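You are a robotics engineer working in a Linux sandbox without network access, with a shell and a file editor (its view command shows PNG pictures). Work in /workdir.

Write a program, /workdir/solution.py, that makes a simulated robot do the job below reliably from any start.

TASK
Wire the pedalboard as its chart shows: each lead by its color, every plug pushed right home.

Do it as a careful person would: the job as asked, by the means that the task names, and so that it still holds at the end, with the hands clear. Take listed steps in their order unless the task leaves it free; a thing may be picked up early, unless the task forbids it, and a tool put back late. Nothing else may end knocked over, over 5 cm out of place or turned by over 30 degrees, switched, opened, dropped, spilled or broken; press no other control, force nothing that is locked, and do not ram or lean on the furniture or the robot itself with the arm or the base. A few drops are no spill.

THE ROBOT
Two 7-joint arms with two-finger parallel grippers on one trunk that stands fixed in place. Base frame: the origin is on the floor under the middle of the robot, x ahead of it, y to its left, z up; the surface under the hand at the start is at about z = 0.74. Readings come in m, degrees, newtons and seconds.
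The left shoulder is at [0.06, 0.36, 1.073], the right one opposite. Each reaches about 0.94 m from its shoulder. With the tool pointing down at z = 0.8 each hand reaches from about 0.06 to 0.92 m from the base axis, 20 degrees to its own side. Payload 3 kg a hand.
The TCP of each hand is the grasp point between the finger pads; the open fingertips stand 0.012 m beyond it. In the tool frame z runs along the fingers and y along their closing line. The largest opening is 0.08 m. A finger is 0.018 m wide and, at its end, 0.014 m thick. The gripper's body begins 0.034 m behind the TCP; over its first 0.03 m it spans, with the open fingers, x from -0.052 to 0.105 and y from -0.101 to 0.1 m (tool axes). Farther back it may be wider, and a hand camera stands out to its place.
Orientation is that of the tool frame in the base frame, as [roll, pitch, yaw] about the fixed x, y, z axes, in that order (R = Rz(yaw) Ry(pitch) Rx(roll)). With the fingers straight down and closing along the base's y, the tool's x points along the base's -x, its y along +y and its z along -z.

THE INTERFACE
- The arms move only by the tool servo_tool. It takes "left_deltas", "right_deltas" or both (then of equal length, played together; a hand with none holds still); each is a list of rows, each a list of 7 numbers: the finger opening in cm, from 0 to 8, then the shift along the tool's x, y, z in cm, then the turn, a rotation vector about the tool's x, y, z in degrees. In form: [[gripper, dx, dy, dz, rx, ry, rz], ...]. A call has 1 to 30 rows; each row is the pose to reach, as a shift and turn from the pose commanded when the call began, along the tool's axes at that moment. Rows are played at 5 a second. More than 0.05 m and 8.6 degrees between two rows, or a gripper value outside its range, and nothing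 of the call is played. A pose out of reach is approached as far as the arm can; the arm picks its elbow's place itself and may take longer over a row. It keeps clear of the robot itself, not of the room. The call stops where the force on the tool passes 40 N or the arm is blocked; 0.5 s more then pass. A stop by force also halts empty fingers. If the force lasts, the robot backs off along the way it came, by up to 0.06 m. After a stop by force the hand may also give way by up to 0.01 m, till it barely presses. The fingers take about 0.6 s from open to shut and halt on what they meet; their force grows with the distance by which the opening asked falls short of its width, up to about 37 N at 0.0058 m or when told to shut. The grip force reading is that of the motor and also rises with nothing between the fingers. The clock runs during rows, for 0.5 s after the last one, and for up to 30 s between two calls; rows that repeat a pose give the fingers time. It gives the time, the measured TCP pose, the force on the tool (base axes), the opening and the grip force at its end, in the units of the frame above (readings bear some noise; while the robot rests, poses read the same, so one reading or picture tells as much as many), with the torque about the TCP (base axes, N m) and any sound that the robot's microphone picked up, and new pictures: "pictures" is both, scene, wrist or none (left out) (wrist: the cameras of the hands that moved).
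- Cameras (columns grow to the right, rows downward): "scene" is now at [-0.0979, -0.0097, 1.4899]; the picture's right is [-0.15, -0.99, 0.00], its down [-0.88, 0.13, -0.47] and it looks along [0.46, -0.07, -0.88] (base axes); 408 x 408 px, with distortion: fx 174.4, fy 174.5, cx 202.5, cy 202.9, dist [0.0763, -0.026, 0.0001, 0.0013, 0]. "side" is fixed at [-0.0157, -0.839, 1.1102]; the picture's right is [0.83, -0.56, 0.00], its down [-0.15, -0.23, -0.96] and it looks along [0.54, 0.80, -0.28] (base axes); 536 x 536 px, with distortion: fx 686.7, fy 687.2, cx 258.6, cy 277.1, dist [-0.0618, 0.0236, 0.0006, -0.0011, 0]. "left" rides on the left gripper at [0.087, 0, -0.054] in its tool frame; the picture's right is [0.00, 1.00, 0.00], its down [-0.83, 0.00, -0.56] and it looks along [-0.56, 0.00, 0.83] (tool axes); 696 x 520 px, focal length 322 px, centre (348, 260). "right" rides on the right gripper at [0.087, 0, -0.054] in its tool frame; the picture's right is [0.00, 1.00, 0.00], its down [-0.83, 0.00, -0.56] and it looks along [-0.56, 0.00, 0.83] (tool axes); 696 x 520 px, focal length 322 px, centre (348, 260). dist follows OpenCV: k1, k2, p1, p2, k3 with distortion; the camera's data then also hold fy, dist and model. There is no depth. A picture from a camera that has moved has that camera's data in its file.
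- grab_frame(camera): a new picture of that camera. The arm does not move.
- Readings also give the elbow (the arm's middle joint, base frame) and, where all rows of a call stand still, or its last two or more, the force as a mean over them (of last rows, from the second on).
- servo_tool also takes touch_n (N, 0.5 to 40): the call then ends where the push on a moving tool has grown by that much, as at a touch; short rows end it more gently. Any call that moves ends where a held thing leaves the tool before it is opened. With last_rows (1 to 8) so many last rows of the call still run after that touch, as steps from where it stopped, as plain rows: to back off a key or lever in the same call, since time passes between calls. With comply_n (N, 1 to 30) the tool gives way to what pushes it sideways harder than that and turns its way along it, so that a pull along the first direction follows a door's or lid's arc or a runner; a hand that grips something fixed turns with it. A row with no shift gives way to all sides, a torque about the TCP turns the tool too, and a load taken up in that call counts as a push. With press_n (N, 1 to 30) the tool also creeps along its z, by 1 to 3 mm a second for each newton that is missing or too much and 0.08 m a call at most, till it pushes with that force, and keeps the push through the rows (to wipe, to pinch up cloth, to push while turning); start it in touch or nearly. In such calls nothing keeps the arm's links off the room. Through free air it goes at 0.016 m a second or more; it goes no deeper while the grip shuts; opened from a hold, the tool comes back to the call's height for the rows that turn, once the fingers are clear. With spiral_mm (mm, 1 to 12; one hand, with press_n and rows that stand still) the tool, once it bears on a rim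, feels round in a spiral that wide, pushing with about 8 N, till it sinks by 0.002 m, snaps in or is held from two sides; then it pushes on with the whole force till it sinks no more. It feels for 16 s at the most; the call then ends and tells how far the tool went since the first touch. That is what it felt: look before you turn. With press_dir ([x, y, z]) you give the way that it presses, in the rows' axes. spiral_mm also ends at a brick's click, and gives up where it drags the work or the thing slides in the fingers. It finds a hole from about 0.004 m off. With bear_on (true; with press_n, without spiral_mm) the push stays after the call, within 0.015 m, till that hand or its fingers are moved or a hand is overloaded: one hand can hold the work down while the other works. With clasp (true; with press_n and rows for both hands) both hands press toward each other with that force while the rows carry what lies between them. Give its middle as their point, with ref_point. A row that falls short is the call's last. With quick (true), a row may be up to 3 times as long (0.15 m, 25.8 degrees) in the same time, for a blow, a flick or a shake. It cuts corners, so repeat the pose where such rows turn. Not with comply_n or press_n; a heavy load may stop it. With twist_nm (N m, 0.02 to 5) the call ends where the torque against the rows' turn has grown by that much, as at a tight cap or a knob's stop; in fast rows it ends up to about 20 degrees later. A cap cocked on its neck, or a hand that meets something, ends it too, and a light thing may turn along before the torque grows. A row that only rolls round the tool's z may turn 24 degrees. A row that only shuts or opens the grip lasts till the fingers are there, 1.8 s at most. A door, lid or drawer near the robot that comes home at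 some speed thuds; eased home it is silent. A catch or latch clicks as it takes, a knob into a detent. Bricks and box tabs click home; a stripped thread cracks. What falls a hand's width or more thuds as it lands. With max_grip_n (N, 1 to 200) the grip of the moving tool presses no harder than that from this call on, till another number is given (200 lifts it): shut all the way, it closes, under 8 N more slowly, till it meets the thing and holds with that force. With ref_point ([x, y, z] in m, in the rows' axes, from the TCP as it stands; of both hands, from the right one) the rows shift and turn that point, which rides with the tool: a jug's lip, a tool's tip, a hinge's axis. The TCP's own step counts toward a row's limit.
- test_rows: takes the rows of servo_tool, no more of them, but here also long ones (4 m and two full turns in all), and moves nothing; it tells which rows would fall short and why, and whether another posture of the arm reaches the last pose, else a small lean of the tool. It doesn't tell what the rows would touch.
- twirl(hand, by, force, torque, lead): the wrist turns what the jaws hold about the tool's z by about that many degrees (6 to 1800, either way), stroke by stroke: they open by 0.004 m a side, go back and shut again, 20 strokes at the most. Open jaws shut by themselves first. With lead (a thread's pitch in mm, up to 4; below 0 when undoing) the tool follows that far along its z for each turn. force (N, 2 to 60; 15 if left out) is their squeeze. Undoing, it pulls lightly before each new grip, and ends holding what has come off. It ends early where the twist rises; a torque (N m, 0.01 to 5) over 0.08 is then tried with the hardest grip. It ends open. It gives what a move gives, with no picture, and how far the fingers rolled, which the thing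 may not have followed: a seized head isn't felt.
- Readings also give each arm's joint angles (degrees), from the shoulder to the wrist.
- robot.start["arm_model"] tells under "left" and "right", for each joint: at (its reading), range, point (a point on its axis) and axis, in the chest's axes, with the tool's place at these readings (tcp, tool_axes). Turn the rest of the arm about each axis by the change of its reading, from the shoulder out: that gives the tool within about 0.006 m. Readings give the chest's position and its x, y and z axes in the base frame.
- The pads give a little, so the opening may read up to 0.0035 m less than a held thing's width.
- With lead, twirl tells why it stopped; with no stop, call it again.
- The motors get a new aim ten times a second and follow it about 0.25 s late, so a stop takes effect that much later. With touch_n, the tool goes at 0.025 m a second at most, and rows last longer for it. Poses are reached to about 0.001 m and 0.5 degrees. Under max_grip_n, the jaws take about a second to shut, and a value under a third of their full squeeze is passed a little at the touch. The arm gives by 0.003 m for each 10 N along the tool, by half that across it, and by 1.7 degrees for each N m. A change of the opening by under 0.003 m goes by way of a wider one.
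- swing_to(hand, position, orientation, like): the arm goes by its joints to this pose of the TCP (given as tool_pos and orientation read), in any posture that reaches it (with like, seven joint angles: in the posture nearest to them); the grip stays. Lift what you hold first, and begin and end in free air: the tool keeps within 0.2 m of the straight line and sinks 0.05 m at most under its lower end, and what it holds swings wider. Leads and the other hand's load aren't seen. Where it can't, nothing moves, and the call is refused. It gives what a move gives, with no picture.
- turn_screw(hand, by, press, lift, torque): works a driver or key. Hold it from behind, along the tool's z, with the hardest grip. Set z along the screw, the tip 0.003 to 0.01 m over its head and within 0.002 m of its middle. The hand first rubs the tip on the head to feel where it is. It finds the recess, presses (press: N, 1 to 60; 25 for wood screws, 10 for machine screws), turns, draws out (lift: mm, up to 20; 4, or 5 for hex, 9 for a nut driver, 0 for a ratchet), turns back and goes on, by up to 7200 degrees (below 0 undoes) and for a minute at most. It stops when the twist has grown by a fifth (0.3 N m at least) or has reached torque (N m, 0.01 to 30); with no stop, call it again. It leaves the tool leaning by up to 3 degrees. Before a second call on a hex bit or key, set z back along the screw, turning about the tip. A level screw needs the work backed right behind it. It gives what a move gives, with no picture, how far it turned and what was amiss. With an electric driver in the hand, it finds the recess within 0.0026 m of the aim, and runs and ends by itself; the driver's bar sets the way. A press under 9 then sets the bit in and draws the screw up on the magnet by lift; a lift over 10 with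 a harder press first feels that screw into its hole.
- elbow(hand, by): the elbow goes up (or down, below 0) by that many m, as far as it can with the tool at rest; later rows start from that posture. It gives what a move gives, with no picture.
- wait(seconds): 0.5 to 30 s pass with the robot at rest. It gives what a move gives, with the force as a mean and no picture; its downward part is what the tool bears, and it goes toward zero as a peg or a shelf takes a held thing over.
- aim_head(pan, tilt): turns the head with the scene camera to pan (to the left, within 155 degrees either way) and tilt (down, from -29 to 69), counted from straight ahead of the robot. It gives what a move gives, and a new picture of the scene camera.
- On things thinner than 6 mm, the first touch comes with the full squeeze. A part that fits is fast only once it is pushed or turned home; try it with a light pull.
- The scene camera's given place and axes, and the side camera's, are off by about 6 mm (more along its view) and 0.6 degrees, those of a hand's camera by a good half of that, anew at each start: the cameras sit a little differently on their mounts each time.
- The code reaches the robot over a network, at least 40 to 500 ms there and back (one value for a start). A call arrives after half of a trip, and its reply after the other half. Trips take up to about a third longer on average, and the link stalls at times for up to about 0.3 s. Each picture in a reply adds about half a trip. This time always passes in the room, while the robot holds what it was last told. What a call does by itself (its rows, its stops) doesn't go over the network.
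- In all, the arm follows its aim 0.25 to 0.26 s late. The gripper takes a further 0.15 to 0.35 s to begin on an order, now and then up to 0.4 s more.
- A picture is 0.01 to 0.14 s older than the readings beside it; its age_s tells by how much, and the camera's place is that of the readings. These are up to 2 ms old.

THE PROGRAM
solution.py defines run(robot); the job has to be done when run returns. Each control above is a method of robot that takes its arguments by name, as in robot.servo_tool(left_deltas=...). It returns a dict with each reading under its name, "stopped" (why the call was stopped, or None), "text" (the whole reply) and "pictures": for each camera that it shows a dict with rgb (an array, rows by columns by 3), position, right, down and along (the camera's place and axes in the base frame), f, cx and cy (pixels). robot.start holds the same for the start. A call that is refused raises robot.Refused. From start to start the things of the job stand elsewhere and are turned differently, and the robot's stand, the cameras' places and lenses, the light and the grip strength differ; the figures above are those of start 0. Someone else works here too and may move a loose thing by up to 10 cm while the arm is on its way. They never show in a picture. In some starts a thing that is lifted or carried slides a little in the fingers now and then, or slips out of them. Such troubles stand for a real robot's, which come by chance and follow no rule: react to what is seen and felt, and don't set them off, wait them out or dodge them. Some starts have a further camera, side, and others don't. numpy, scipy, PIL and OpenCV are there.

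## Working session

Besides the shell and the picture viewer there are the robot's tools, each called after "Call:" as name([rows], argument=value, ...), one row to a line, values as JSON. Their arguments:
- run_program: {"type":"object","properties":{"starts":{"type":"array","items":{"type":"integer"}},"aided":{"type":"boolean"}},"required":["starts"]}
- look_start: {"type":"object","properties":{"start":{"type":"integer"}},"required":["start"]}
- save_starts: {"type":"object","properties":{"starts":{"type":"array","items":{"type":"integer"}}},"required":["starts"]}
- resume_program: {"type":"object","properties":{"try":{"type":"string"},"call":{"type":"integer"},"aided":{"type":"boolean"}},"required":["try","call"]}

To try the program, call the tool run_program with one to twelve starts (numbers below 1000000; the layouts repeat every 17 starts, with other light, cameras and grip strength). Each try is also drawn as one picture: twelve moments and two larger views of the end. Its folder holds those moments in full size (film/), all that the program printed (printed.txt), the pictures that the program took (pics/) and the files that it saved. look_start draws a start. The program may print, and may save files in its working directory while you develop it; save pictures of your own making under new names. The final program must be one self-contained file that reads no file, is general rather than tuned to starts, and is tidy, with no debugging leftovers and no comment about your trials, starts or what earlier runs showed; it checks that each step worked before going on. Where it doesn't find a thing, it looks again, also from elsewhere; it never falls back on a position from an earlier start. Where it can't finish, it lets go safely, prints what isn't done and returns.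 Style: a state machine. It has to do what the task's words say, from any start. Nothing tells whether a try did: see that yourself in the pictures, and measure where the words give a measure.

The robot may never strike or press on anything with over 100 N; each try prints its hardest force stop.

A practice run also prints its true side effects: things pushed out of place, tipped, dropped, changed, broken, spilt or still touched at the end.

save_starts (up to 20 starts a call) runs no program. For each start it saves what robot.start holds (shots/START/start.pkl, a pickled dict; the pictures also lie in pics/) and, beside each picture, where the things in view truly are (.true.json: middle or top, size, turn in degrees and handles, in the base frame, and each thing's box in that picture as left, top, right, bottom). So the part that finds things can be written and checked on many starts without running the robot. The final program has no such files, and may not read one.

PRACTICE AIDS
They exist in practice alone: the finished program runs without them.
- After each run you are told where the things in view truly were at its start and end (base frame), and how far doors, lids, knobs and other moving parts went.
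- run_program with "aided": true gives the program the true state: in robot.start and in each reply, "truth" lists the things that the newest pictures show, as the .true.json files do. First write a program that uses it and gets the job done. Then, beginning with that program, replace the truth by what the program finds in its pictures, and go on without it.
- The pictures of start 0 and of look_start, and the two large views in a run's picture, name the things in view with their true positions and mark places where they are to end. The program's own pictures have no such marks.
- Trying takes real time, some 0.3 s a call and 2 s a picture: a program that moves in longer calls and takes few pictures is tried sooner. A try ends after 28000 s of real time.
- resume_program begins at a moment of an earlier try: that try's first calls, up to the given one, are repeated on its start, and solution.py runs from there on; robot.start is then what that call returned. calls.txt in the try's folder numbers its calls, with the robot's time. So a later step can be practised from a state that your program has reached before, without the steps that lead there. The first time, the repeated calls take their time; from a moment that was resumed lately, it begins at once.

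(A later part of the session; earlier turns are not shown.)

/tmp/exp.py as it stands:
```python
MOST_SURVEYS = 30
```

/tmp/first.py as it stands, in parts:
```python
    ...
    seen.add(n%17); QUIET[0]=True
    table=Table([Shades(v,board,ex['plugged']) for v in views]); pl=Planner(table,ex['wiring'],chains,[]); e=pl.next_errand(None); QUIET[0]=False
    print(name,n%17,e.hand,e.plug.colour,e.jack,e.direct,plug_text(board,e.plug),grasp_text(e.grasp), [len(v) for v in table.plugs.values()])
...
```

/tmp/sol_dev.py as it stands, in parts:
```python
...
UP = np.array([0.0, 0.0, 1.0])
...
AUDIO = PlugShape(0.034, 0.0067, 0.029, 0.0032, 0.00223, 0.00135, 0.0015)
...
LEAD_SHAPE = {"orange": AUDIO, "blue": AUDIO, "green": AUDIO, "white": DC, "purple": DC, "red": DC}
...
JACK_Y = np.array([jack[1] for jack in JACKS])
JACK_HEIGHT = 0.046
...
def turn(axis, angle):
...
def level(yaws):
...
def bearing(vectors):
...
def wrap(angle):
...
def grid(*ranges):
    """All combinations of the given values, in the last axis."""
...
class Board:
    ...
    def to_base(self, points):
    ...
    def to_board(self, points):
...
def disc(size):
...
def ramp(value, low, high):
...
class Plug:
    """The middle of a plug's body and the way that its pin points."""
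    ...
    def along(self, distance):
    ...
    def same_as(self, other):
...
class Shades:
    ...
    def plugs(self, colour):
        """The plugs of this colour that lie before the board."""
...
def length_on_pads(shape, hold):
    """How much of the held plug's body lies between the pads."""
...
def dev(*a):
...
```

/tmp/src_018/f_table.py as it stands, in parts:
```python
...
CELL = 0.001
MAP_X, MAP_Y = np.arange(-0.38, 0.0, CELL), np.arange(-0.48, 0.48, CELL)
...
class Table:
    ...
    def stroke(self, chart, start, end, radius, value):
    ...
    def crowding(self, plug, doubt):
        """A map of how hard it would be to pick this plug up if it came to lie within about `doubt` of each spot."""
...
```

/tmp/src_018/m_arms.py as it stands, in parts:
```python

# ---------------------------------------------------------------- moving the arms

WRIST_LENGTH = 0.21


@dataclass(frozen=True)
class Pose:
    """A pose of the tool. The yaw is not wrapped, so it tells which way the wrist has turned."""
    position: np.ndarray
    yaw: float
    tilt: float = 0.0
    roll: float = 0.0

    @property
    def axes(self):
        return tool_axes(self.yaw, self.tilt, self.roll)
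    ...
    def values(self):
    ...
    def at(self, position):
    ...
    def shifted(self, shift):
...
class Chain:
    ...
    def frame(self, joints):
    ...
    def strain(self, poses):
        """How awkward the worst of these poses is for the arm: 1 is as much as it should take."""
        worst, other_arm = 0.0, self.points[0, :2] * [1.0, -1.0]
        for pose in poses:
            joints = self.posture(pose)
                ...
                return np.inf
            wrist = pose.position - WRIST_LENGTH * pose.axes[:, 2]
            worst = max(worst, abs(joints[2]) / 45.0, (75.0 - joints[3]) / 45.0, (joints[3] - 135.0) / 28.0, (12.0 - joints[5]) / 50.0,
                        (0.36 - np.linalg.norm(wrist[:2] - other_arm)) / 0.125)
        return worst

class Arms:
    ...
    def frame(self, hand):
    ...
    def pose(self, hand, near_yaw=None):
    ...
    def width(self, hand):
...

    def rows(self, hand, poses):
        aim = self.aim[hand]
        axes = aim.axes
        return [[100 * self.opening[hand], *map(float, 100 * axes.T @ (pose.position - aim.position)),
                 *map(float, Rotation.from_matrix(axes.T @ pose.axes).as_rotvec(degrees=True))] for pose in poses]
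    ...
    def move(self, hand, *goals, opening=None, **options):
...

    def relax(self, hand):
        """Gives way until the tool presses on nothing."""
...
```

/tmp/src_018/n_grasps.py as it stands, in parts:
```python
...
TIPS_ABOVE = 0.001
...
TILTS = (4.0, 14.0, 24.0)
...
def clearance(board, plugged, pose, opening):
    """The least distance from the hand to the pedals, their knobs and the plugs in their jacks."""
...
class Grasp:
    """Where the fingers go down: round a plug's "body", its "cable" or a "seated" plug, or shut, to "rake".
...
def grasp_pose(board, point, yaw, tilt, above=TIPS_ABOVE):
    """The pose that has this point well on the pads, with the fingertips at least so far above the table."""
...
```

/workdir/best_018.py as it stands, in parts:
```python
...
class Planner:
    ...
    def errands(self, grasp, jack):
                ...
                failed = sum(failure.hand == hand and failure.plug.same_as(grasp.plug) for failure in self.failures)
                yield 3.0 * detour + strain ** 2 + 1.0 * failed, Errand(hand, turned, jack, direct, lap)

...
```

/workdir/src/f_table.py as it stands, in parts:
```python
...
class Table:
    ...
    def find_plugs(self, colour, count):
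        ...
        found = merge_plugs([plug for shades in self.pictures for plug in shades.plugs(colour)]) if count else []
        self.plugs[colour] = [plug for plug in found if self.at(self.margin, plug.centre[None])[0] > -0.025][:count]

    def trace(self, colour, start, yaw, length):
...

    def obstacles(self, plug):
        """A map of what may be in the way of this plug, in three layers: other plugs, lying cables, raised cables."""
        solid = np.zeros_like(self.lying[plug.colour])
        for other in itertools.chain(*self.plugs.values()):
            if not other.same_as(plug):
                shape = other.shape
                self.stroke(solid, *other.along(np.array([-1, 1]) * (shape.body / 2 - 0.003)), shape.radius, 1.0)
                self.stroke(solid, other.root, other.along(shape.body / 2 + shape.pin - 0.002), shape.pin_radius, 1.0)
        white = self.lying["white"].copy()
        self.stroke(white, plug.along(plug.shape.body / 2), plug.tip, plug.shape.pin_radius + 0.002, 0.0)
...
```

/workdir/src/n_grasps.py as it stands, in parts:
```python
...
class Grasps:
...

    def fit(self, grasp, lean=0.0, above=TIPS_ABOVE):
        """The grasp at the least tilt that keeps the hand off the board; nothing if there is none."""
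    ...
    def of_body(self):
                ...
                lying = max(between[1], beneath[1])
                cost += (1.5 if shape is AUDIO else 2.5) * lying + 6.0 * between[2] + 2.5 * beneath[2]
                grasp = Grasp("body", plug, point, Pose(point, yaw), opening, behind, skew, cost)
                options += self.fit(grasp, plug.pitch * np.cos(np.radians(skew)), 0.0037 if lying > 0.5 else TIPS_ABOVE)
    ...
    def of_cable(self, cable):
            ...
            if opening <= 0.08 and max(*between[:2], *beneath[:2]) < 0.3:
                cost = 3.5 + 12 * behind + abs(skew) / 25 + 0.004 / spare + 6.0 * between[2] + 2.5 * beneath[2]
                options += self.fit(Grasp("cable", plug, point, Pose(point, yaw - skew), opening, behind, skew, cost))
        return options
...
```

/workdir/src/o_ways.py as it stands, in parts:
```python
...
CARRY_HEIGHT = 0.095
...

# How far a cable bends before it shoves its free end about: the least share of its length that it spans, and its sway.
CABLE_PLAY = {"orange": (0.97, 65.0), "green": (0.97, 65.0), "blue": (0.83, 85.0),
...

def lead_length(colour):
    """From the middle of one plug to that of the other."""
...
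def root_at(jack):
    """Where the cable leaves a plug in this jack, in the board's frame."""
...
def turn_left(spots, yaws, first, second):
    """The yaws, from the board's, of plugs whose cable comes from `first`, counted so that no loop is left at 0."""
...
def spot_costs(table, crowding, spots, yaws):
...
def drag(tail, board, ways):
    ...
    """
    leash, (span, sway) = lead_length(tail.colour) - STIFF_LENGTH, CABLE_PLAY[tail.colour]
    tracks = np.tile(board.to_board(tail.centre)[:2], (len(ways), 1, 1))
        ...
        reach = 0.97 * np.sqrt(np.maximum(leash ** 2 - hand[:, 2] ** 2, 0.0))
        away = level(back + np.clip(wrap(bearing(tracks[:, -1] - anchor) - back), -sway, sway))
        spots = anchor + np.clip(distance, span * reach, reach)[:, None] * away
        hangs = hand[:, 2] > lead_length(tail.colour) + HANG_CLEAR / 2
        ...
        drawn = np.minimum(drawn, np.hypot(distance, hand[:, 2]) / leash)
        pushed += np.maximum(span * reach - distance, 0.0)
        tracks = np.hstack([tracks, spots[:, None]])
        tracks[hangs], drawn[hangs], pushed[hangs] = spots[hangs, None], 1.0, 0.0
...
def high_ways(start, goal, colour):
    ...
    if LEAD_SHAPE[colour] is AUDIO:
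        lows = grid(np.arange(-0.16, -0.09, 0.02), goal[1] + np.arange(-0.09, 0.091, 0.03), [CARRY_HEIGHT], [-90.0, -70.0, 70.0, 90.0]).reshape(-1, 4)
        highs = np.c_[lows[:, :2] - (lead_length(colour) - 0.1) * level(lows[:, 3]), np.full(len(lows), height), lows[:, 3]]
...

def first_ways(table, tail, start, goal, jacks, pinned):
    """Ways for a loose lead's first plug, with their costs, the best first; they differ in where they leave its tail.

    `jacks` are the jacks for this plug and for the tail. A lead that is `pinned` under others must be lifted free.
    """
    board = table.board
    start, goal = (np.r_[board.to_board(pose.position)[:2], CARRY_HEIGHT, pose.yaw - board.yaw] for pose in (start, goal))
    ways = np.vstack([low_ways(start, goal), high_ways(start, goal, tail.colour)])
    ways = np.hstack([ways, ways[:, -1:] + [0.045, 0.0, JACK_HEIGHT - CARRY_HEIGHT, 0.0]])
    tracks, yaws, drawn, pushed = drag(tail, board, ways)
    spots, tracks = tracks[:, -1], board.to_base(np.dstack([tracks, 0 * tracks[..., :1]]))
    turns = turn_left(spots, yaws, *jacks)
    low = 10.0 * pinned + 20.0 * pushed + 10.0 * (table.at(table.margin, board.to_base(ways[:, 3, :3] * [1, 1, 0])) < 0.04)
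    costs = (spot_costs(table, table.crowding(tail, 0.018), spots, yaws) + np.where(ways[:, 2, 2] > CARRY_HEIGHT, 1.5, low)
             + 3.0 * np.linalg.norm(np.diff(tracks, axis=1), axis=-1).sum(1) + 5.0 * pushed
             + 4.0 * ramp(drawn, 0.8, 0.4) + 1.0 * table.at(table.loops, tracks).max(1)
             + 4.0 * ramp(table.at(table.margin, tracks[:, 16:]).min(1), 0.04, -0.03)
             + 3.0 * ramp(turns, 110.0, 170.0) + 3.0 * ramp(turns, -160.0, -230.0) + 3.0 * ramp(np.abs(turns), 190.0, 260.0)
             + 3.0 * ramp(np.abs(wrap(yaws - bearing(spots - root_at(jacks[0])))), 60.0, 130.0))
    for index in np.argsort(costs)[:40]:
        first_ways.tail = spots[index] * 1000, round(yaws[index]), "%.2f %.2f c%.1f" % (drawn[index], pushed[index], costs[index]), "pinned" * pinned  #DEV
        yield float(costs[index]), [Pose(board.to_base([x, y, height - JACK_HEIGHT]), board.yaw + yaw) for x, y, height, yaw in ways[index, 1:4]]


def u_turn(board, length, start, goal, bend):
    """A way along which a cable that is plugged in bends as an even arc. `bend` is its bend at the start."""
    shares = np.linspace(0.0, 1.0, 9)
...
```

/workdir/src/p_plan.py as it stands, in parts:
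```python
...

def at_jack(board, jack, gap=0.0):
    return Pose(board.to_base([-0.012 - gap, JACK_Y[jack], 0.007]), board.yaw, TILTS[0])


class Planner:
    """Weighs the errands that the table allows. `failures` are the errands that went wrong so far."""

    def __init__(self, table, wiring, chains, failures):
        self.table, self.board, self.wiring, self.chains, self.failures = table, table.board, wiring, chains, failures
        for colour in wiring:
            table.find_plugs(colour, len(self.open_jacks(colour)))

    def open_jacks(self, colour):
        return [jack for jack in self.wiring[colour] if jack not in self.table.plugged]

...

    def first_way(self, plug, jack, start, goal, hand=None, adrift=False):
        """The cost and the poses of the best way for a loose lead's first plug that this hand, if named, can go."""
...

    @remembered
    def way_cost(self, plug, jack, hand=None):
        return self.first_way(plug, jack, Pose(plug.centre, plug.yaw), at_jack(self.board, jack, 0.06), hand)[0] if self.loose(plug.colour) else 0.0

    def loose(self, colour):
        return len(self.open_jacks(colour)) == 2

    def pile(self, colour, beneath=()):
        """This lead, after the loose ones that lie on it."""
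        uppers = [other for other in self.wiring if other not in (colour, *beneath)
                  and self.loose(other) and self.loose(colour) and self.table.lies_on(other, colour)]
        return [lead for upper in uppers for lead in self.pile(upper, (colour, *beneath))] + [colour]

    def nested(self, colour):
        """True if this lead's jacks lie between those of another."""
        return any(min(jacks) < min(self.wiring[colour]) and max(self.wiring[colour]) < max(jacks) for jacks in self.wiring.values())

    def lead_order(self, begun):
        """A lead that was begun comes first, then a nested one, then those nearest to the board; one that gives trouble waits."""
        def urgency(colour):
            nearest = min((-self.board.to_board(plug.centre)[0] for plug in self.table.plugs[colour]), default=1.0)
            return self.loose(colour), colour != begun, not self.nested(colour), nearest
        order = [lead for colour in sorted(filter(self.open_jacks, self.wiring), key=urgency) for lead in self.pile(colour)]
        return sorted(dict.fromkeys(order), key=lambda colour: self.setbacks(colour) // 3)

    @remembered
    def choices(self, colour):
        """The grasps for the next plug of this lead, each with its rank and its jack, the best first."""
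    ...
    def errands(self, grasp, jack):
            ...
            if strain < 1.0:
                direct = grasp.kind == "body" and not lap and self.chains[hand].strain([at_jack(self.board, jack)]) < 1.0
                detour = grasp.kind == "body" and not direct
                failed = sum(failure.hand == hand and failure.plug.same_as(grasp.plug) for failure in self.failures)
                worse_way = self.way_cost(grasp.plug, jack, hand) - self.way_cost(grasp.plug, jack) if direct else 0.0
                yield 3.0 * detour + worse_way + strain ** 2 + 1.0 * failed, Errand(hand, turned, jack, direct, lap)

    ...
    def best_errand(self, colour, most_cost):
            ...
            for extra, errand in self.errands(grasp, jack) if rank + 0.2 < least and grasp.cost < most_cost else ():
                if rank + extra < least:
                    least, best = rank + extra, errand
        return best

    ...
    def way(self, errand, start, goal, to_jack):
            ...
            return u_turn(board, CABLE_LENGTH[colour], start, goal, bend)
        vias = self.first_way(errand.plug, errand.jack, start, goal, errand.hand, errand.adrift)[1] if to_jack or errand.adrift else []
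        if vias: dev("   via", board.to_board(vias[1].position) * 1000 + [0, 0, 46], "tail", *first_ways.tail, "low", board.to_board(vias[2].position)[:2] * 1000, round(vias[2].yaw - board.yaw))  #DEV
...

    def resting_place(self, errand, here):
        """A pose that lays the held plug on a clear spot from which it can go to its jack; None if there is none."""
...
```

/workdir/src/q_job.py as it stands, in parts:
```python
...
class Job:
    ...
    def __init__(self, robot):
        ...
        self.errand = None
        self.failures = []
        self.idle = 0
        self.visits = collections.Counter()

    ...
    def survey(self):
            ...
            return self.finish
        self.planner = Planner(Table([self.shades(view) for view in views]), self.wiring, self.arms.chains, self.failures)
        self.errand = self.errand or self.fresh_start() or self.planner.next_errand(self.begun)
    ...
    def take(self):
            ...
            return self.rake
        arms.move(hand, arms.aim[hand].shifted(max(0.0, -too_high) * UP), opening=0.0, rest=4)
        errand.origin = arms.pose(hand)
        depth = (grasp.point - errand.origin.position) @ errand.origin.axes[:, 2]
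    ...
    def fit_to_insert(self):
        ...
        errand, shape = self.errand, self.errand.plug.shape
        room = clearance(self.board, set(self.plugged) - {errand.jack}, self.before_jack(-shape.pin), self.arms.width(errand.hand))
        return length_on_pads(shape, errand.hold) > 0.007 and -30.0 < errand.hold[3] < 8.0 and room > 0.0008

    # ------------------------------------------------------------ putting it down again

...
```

```bash
cd /workdir; python3 - <<'E'
p='src/o_ways.py'; s=open(p).read()
old=s[s.index("# How far a cable bends"):s.index("def lead_length")]
s=s.replace(old,'''# How a cable shoves its free end about: the least share of its length that it spans, the most that it sways,
# and how readily it straightens while it pushes.
CABLE_PLAY = {"orange": (0.97, 85.0, 2.5), "green": (0.97, 85.0, 2.5), "blue": (0.83, 85.0, 2.0),
              "white": (0.3, 130.0, 0.0), "purple": (0.3, 130.0, 0.0), "red": (0.3, 130.0, 0.0)}


''')
s=s.replace("leash, (span, sway) = lead_length","leash, (span, sway, spring) = lead_length")
s=s.replace('''        away = level(back + np.clip(wrap(bearing(tracks[:, -1] - anchor) - back), -sway, sway))
''','''        shove = np.maximum(span * reach - distance, 0.0)
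        away = level(back + np.clip(wrap(bearing(tracks[:, -1] - anchor) - back), -sway, sway) * np.exp(-spring * shove / leash))
''')
s=s.replace("        pushed += np.maximum(span * reach - distance, 0.0)\n","        pushed += shove\n")
s=s.replace("lows = grid(np.arange(-0.16, -0.09, 0.02), goal[1] + np.arange(-0.09, 0.091, 0.03), [CARRY_HEIGHT], [-90.0, -70.0, 70.0, 90.0]).reshape(-1, 4)",
"lows = grid(np.arange(-0.16, -0.09, 0.02), goal[1] + np.arange(-0.15, 0.151, 0.03), [CARRY_HEIGHT], [-90.0, 90.0]).reshape(-1, 4)")
old=s[s.index("def first_ways"):s.index("def u_turn")]
new='''def first_ways(table, tail, start, goal, jacks, pinned):
    """Ways for a loose lead's first plug, the best first; they differ in where they leave its tail.

    `jacks` are the jacks for this plug and for the tail. A lead that is `pinned` under others must be lifted free.
    """
    board = table.board
    start, goal = (np.r_[board.to_board(pose.position)[:2], CARRY_HEIGHT, pose.yaw - board.yaw] for pose in (start, goal))
    ways = np.vstack([low_ways(start, goal), high_ways(start, goal, tail.colour)])
    ways = np.hstack([ways, ways[:, -1:] + np.array([[0.0, 0.0, JACK_HEIGHT - CARRY_HEIGHT, 0.0], [0.055, 0.0, JACK_HEIGHT - CARRY_HEIGHT, 0.0]])])
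    tracks, yaws, drawn, pushed = drag(tail, board, ways)
    spots, tracks = tracks[:, -1], board.to_base(np.dstack([tracks, 0 * tracks[..., :1]]))
    turns = turn_left(spots, yaws, *jacks)
    low = 10.0 * pinned + 20.0 * pushed + 10.0 * (table.at(table.margin, board.to_base(ways[:, 3, :3] * [1, 1, 0])) < 0.04)
    costs = (spot_costs(table, table.crowding(tail, 0.018), spots, yaws) + np.where(ways[:, 2, 2] > CARRY_HEIGHT, 1.5, low)
             + 3.0 * np.linalg.norm(np.diff(tracks, axis=1), axis=-1).sum(1) + 5.0 * pushed
             + 4.0 * ramp(drawn, 0.8, 0.4) + 1.0 * table.at(table.loops, tracks).max(1)
             + 4.0 * table.at(table.brink(tail.colour), tracks[:, 17:]).max(1)
             + 4.0 * ramp(table.at(table.margin, tracks[:, 17:]).min(1), 0.04, -0.03)
             + 3.0 * ramp(turns, 110.0, 170.0) + 3.0 * ramp(turns, -160.0, -230.0) + 3.0 * ramp(np.abs(turns), 190.0, 260.0)
             + 3.0 * ramp(np.abs(wrap(yaws - bearing(spots - root_at(jacks[0])))), 60.0, 130.0))
    for index in np.argsort(costs)[:60]:
        vias = [Pose(board.to_base([x, y, height - JACK_HEIGHT]), board.yaw + yaw, TILTS[0]) for x, y, height, yaw in ways[index, 1:4]]
        yield Way(float(costs[index]), vias, spots[index], turns[index])


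'''
s=s.replace(old,new)
s=s.replace('''def lead_length(colour):''','''@dataclass(frozen=True)
class Way:
    """The poses through which a lead's first plug goes, and the spot and the yaw, in the board's frame, where its tail ends."""
    cost: float
    vias: list
    spot: np.ndarray = None
    yaw: float = 0.0


def lead_length(colour):''')
open(p,'w').write(s)

p='src/f_table.py'; s=open(p).read()
s=s.replace('''    def obstacles(self, plug):
        """A map of what may be in the way of this plug, in three layers: other plugs, lying cables, raised cables."""
        solid = np.zeros_like(self.lying[plug.colour])
        for other in itertools.chain(*self.plugs.values()):
            if not other.same_as(plug):
                shape = other.shape
                self.stroke(solid, *other.along(np.array([-1, 1]) * (shape.body / 2 - 0.003)), shape.radius, 1.0)
                self.stroke(solid, other.root, other.along(shape.body / 2 + shape.pin - 0.002), shape.pin_radius, 1.0)
''','''    def outlines(self, plugs):
        solid = np.zeros((len(MAP_X), len(MAP_Y)), np.float32)
        for plug in plugs:
            shape = plug.shape
            self.stroke(solid, *plug.along(np.array([-1, 1]) * (shape.body / 2 - 0.003)), shape.radius, 1.0)
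            self.stroke(solid, plug.root, plug.along(shape.body / 2 + shape.pin - 0.002), shape.pin_radius, 1.0)
        return solid

    @remembered
    def brink(self, colour):
        """A map of where a plug of this colour might shove that of another lead over the table's edge."""
        solid = self.outlines(plug for other, plugs in self.plugs.items() if other != colour for plug in plugs)
        return cv2.GaussianBlur(cv2.dilate(solid * ramp(self.margin, 0.08, 0.04), disc(71)), (0, 0), 0.012 / CELL)

    def obstacles(self, plug):
        """A map of what may be in the way of this plug, in three layers: other plugs, lying cables, raised cables."""
        solid = self.outlines(other for other in itertools.chain(*self.plugs.values()) if not other.same_as(plug))
''')
s=s.replace('''        self.plugs[colour] = [plug for plug in found if self.at(self.margin, plug.centre[None])[0] > -0.025][:count]
''','''        on_table = [plug for plug in found if self.at(self.margin, plug.centre[None])[0] > (-0.025 if plug.score > 0.75 else 0.005)]
        self.plugs[colour] = on_table[:count]
''')
open(p,'w').write(s)

p='src/n_grasps.py'; s=open(p).read()
s=s.replace('''    def fit(self, grasp, lean=0.0, above=TIPS_ABOVE):''','''    def knock(self, point, skew):
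        """What it costs that the plug swings round as the fingers shut and turn the lead straight at this point."""
        plug, table = self.plug, self.table
        spots = plug.along(np.arange(-plug.shape.body, plug.shape.body / 2 + plug.shape.pin + 0.004, 0.003)) - point
        swept = point + np.array([spots @ turn("z", -share * skew).T for share in np.linspace(0.1, 1.1, 12)])
        return float(np.max(table.at(self.obstacles, swept)[..., 0] * (1.0 + 6.0 * ramp(table.at(table.margin, swept), 0.08, 0.04))))

    def fit(self, grasp, lean=0.0, above=TIPS_ABOVE):''')
s=s.replace('''                cost += (1.5 if shape is AUDIO else 2.5) * lying + 6.0 * between[2] + 2.5 * beneath[2]
''','''                cost += (1.5 if shape is AUDIO else 2.5) * lying + 6.0 * between[2] + 2.5 * beneath[2] + self.knock(point, skew)
''')
s=s.replace('''                cost = 3.5 + 12 * behind + abs(skew) / 25 + 0.004 / spare + 6.0 * between[2] + 2.5 * beneath[2]
''','''                cost = 3.5 + 12 * behind + abs(skew) / 25 + 0.004 / spare + 6.0 * between[2] + 2.5 * beneath[2] + self.knock(point, skew)
''')
open(p,'w').write(s)

p='src/m_arms.py'; s=open(p).read()
s=s.replace('''WRIST_LENGTH = 0.21


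''','''
''').replace("# ---------------------------------------------------------------- moving the arms\n\n\n@","# ---------------------------------------------------------------- moving the arms\n\n@")
s=s.replace('''        worst, other_arm = 0.0, self.points[0, :2] * [1.0, -1.0]
''','''        worst = 0.0
''')
s=s.replace('''            wrist = pose.position - WRIST_LENGTH * pose.axes[:, 2]
            worst = max(worst, abs(joints[2]) / 45.0, (75.0 - joints[3]) / 45.0, (joints[3] - 135.0) / 28.0, (12.0 - joints[5]) / 50.0,
                        (0.36 - np.linalg.norm(wrist[:2] - other_arm)) / 0.125)
''','''            inward, _, swivel, elbow, _, wrist, _ = joints
            worst = max(worst, abs(swivel) / 45.0, (75.0 - elbow) / 45.0, (elbow - 135.0) / 28.0, (12.0 - wrist) / 50.0,
                        (inward - 0.13 * elbow - 47.0) / 15.5)
''')
s=s.replace('''    def rows(self, hand, poses):
        aim = self.aim[hand]
        axes = aim.axes
        return [[100 * self.opening[hand], *map''','''    def rows(self, hand, poses):
        aim = self.aim[hand]
        axes = aim.axes
        return [[100 * self.opening[hand], *map''')
s=s.replace('''    def relax(self, hand):''','''    def shut(self, hand):
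        """Shuts the fingers bit by bit, so that they fling nothing about."""
        openings = [*np.arange(self.opening[hand] - 0.004, 0.004, -0.004), *[0.0] * 4]
        self.reading = self.robot.servo_tool(pictures="none", **{hand + "_deltas": [[100 * float(opening)] + [0.0] * 6 for opening in openings]})
        self.opening[hand] = 0.0
        if self.reading["stopped"]:
            self.aim[hand] = self.pose(hand)
            self.move(hand, rest=4)

    def relax(self, hand):''')
open(p,'w').write(s)

p='src/p_plan.py'; s=open(p).read()
s=s.replace('''def at_jack(board, jack, gap=0.0):
    return Pose(board.to_base([-0.012 - gap, JACK_Y[jack], 0.007]), board.yaw, TILTS[0])
''','''def at_jack(board, jack, gap=0.0, tilt=TILTS[0]):
    return Pose(board.to_base([-0.012 - gap, JACK_Y[jack], 0.007]), board.yaw, tilt)
''')
s=s.replace('''    """Weighs the errands that the table allows. `failures` are the errands that went wrong so far."""

    def __init__(self, table, wiring, chains, failures):
        self.table, self.board, self.wiring, self.chains, self.failures = table, table.board, wiring, chains, failures
''','''    """Weighs the errands that the table allows.

    `failures` are the errands that went wrong so far, and `gone` holds the ways that each lead has gone.
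    """

    def __init__(self, table, wiring, chains, failures, gone):
        self.table, self.board, self.wiring, self.chains = table, table.board, wiring, chains
        self.failures, self.gone = failures, gone
''')
old=s[s.index("    def first_way(self"):s.index("    def loose(self")]
new='''    @remembered
    def reach_cost(self, colour, jack, x, y, yaw):
        """How hard it would be for the arms to fetch a plug from about this spot of the board's frame."""
        plug = Plug(colour, self.board.to_base([x - 0.015, y, LEAD_SHAPE[colour].radius - JACK_HEIGHT]), self.board.yaw + yaw)
        grasp = Grasp("body", plug, plug.centre, grasp_pose(self.board, plug.centre, plug.yaw, TILTS[0]), 0.03)
        return min((extra for extra, _ in self.errands(grasp, jack)), default=8.0)

    def first_way(self, plug, jack, start, goal, hand=None, adrift=False):
        """The best way for a loose lead's first plug that is not like an earlier one, and that this hand, if named, can go."""
        colour, second, best = plug.colour, self.other_jack(plug.colour, jack), Way(30.0, [])
        pinned = adrift or not self.loose(colour) or self.setbacks(colour) > 0 or self.table.pinned(colour)
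        for way in first_ways(self.table, self.tail_of(plug), start, goal, (jack, second), pinned):
            if way.cost + 0.2 > best.cost:
                break
            cost = way.cost + self.reach_cost(colour, second, *(0.02 * np.round(way.spot / 0.02)), 15.0 * round(way.yaw / 15.0))
            cost += 4.0 * sum(ramp(np.linalg.norm(way.spot - earlier.spot), 0.08, 0.02) for earlier in self.gone[colour])
            if cost < best.cost and (not hand or self.chains[hand].strain(way.vias[::-1]) < 0.9):
                best = replace(way, cost=cost)
        return best

    @remembered
    def way_cost(self, plug, jack, hand=None):
        if not self.loose(plug.colour):
            return 0.0
        return self.first_way(plug, jack, Pose(plug.centre, plug.yaw), at_jack(self.board, jack, 0.06), hand).cost

'''
s=s.replace(old,new)
s=s.replace('''                direct = grasp.kind == "body" and not lap and self.chains[hand].strain([at_jack(self.board, jack)]) < 1.0
''','''                plugging = at_jack(self.board, jack, 0.03, max(grasp.pose.tilt - grasp.plug.pitch, TILTS[0]))
                direct = grasp.kind == "body" and not lap and self.chains[hand].strain([plugging]) < 1.0
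''')
s=s.replace('''                worse_way = self.way_cost(grasp.plug, jack, hand) - self.way_cost(grasp.plug, jack) if direct else 0.0
                yield 3.0 * detour + worse_way + strain''','''                yield 3.0 * detour + strain''')
s=s.replace('''                if rank + extra < least:
                    least, best = rank + extra, errand
''','''                if errand.direct and rank + extra < least:
                    extra += self.way_cost(grasp.plug, jack, errand.hand) - self.way_cost(grasp.plug, jack)
                if rank + extra < least:
                    least, best = rank + extra, errand
''')
old=s[s.index("        vias = self.first_way(errand.plug"):s.index("    def resting_place")]
new='''        if not (to_jack or errand.adrift):
            return [goal]
        way = self.first_way(errand.plug, errand.jack, start, goal, errand.hand, errand.adrift)
        self.gone[colour] += [way] if way.vias else []
        if way.vias: dev("   via", board.to_board(way.vias[1].position) * 1000 + [0, 0, 46], "tail", way.spot * 1000, round(way.yaw), "c%.1f" % way.cost, "low", board.to_board(way.vias[2].position)[:2] * 1000, round(way.vias[2].yaw - board.yaw))  #DEV
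        return [*way.vias, goal]

'''
s=s.replace(old,new)
open(p,'w').write(s)

p='src/q_job.py'; s=open(p).read()
s=s.replace('''        self.failures = []
        self.idle''','''        self.failures = []
        self.gone = collections.defaultdict(list)
        self.idle''')
s=s.replace("self.wiring, self.arms.chains, self.failures)","self.wiring, self.arms.chains, self.failures, self.gone)")
s=s.replace('''        arms.move(hand, arms.aim[hand].shifted(max(0.0, -too_high) * UP), opening=0.0, rest=4)
''','''        if too_high < -0.0003:
            arms.move(hand, arms.aim[hand].shifted(-too_high * UP))
        arms.shut(hand)
''')
s=s.replace('''        room = clearance(self.board, set(self.plugged) - {errand.jack}, self.before_jack(-shape.pin), self.arms.width(errand.hand))
        return length_on_pads(shape, errand.hold) > 0.007 and -30.0 < errand.hold[3] < 8.0 and room > 0.0008
''','''        room = clearance(self.board, set(self.plugged) - {errand.jack}, self.before_jack(-shape.pin), self.arms.width(errand.hand))
        return (length_on_pads(shape, errand.hold) > 0.007 and -30.0 < errand.hold[3] < 8.0 and room > 0.0008
                and self.arms.chains[errand.hand].strain([self.before_jack(0.0)]) < 1.1)
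''')
open(p,'w').write(s)
p='tools/plan.py'; s=open(p).read()
s=s.replace("chains,[])","chains,[],collections.defaultdict(list))"); open(p,'w').write(s)
E
sed -i 's/chains,\[\])/chains,[],collections.defaultdict(list))/' /tmp/first.py; grep -n WRIST_LENGTH src/*.py; ./build.sh /tmp/exp.py; sed -n 1,8p src/m_arms.py; time python3 /tmp/first.py | cut -c1-200
```

```text
2176 solution.py
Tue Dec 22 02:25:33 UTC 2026


# ---------------------------------------------------------------- moving the arms

@dataclass(frozen=True)
class Pose:
    """A pose of the tool. The yaw is not wrapped, so it tells which way the wrist has turned."""
    position: np.ndarray
015_start0 0 right green 11 True (d34 y-82 h6 yaw-79 p0 s1.00) [body skew-64 tilt24 open71 behind-3 z16 cost3.5] [2, 2, 2, 2, 2, 2]
   via [-37.7 -83.1  95. ] tail [-174.7  -59. ] 113 c4.3 low [ -54.8 -138.6] -8
015_start1 1 left green 11 True (d101 y59 h6 yaw-102 p0 s1.00) [body skew34 tilt4 open44 behind1 z17 cost3.1] [2, 2, 2, 2, 2, 2]
   via [-100.2   60.3   95. ] tail [-174.7  -59. ] 112 c7.5 low [-160. -200.] -68
015_start10 10 left green 10 False (d58 y199 h6 yaw85 p0 s0.97) [rake skew0 tilt24 open0 behind43 z16 cost4.5] [2, 2, 2, 2, 2, 2]
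015_start11 11 right green 11 True (d123 y224 h6 yaw93 p0 s0.95) [body skew0 tilt4 open27 behind2 z14 cost0.0] [2, 2, 2, 2, 2, 2]
   via [-140.   -88.2  265.8] tail [-174.7  -59. ] 114 c3.3 low [-140. -224.] -90
015_start2 2 left green 10 False (d68 y260 h6 yaw87 p0 s0.97) [rake skew0 tilt24 open0 behind43 z16 cost4.5] [2, 2, 2, 2, 2, 2]
015_start3 3 left green 11 True (d65 y308 h6 yaw86 p0 s0.95) [body skew-12 tilt4 open32 behind2 z14 cost0.5] [2, 2, 2, 2, 2, 2]
   via [-140.   -88.2  265.8] tail [-174.7  -59. ] 114 c8.6 low [-140. -224.] -90
015_start4 4 right green 11 True (d111 y294 h6 yaw89 p0 s0.90) [body skew-24 tilt4 open38 behind1 z15 cost1.0] [2, 2, 2, 2, 2, 2]
   via [-140.   -88.2  265.8] tail [-174.7  -59. ] 114 c6.9 low [-140. -224.] -90
015_start5 5 right green 11 True (d55 y-23 h5 yaw-92 p0 s1.00) [body skew-64 tilt24 open71 behind-3 z16 cost3.2] [2, 2, 2, 2, 2, 2]
   via [-59.  -23.5  95. ] tail [-174.7  -59. ] 113 c4.5 low [ -65.5 -108.8] -14
015_start7 7 left green 11 True (d114 y212 h6 yaw94 p0 s0.99) [body skew0 tilt4 open27 behind2 z15 cost0.0] [2, 2, 2, 2, 2, 2]
   via [-140.   -88.2  265.8] tail [-174.7  -59. ] 114 c4.7 low [-140. -224.] -90
015_start8 8 left green 11 True (d91 y19 h6 yaw-97 p0 s1.00) [body skew43 tilt4 open47 behind-0 z17 cost3.8] [2, 2, 2, 2, 2, 2]
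   via [-90.9  19.4  95. ] tail [-174.7  -59. ] 112 c7.1 low [-160. -200.] -70
016_start23 6 left green 11 True (d39 y255 h6 yaw88 p0 s1.00) [body skew64 tilt24 open71 behind-3 z16 cost3.8] [2, 2, 2, 2, 2, 2]
   via [-160.  -178.2  265.8] tail [-214.4 -101.9] 138 c9.3 low [-160. -314.] -90
016_start26 9 right green 10 True (d111 y177 h6 yaw96 p0 s0.99) [body skew-51 tilt4 open52 behind-1 z14 cost2.6] [2, 2, 2, 2, 2, 2]
   via [-140.  -224.8  265.8] tail [-179.6 -280.1] -117 c5.8 low [-140.  -89.] 90
016_start29 12 left green 10 False (d67 y225 h6 yaw87 p0 s0.98) [rake skew0 tilt24 open0 behind43 z16 cost4.5] [2, 2, 2, 2, 2, 2]
016_start30 13 left green 11 True (d121 y268 h6 yaw94 p0 s0.99) [body skew0 tilt4 open27 behind2 z14 cost0.0] [2, 2, 2, 2, 2, 2]
   via [-140.   -88.2  265.8] tail [-174.7  -59. ] 114 c7.1 low [-140. -224.] -90
016_start31 14 left red 12 True (d69 y-289 h6 yaw-73 p0 s0.99) [body skew34 tilt4 open39 behind1 z14 cost1.6] [2, 2, 2, 2, 2, 2]
   via [-110.   110.   448.8] tail [-165.  110.] 114 c3.2 low [ -72. -225.] 0
016_start32 15 left green 11 True (d66 y260 h7 yaw85 p0 s0.99) [body skew64 tilt4 open71 behind-3 z15 cost2.6] [2, 2, 2, 2, 2, 2]
   via [-160.   -88.2  265.8] tail [-184.8  -67.4] 120 c8.2 low [-160. -224.] -90
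016_start33 16 right green 10 True (d108 y193 h6 yaw94 p0 s0.99) [body skew-34 tilt4 open44 behind1 z14 cost1.4] [2, 2, 2, 2, 2, 2]
   via [-140.  -194.8  265.8] tail [-196.  -264.7] -126 c6.4 low [-140.  -59.] 90
real	1m52.600s
user	1m50.796s
sys	0m2.436s
```

```bash
cd /workdir && ls src tools && wc -l src/*.py solution.py && cat build.sh && cat /tmp/exp.py
```

```text
src:
a_head.py
b_board.py
c_chart.py
d_plugs.py
e_held.py
f_table.py
m_arms.py
n_grasps.py
o_ways.py
p_plan.py
q_job.py
z_tail.py

tools:
b.sh
base.py
brief.py
dev.py
geo.py
maps.py
mont.py
ortho.py
plan.py
sheet.py
sheet2.py
show.py
state.py
   226 src/a_head.py
   122 src/b_board.py
    42 src/c_chart.py
   212 src/d_plugs.py
   107 src/e_held.py
   155 src/f_table.py
   217 src/m_arms.py
   171 src/n_grasps.py
   140 src/o_ways.py
   223 src/p_plan.py
   507 src/q_job.py
    53 src/z_tail.py
  2176 solution.py
  4351 total
#!/bin/bash
# build.sh [extra.py] : dev build with logging tail;  build.sh final : clean build (drops lines marked #DEV)
cd /workdir
if [ "$1" = final ]; then cat src/[a-y]_*.py | grep -v '#DEV$' > solution.py; else cat src/[a-y]_*.py src/z_tail.py $1 > solution.py; fi
python3 -m py_compile solution.py && wc -l solution.py; date
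MOST_SURVEYS = 30
```

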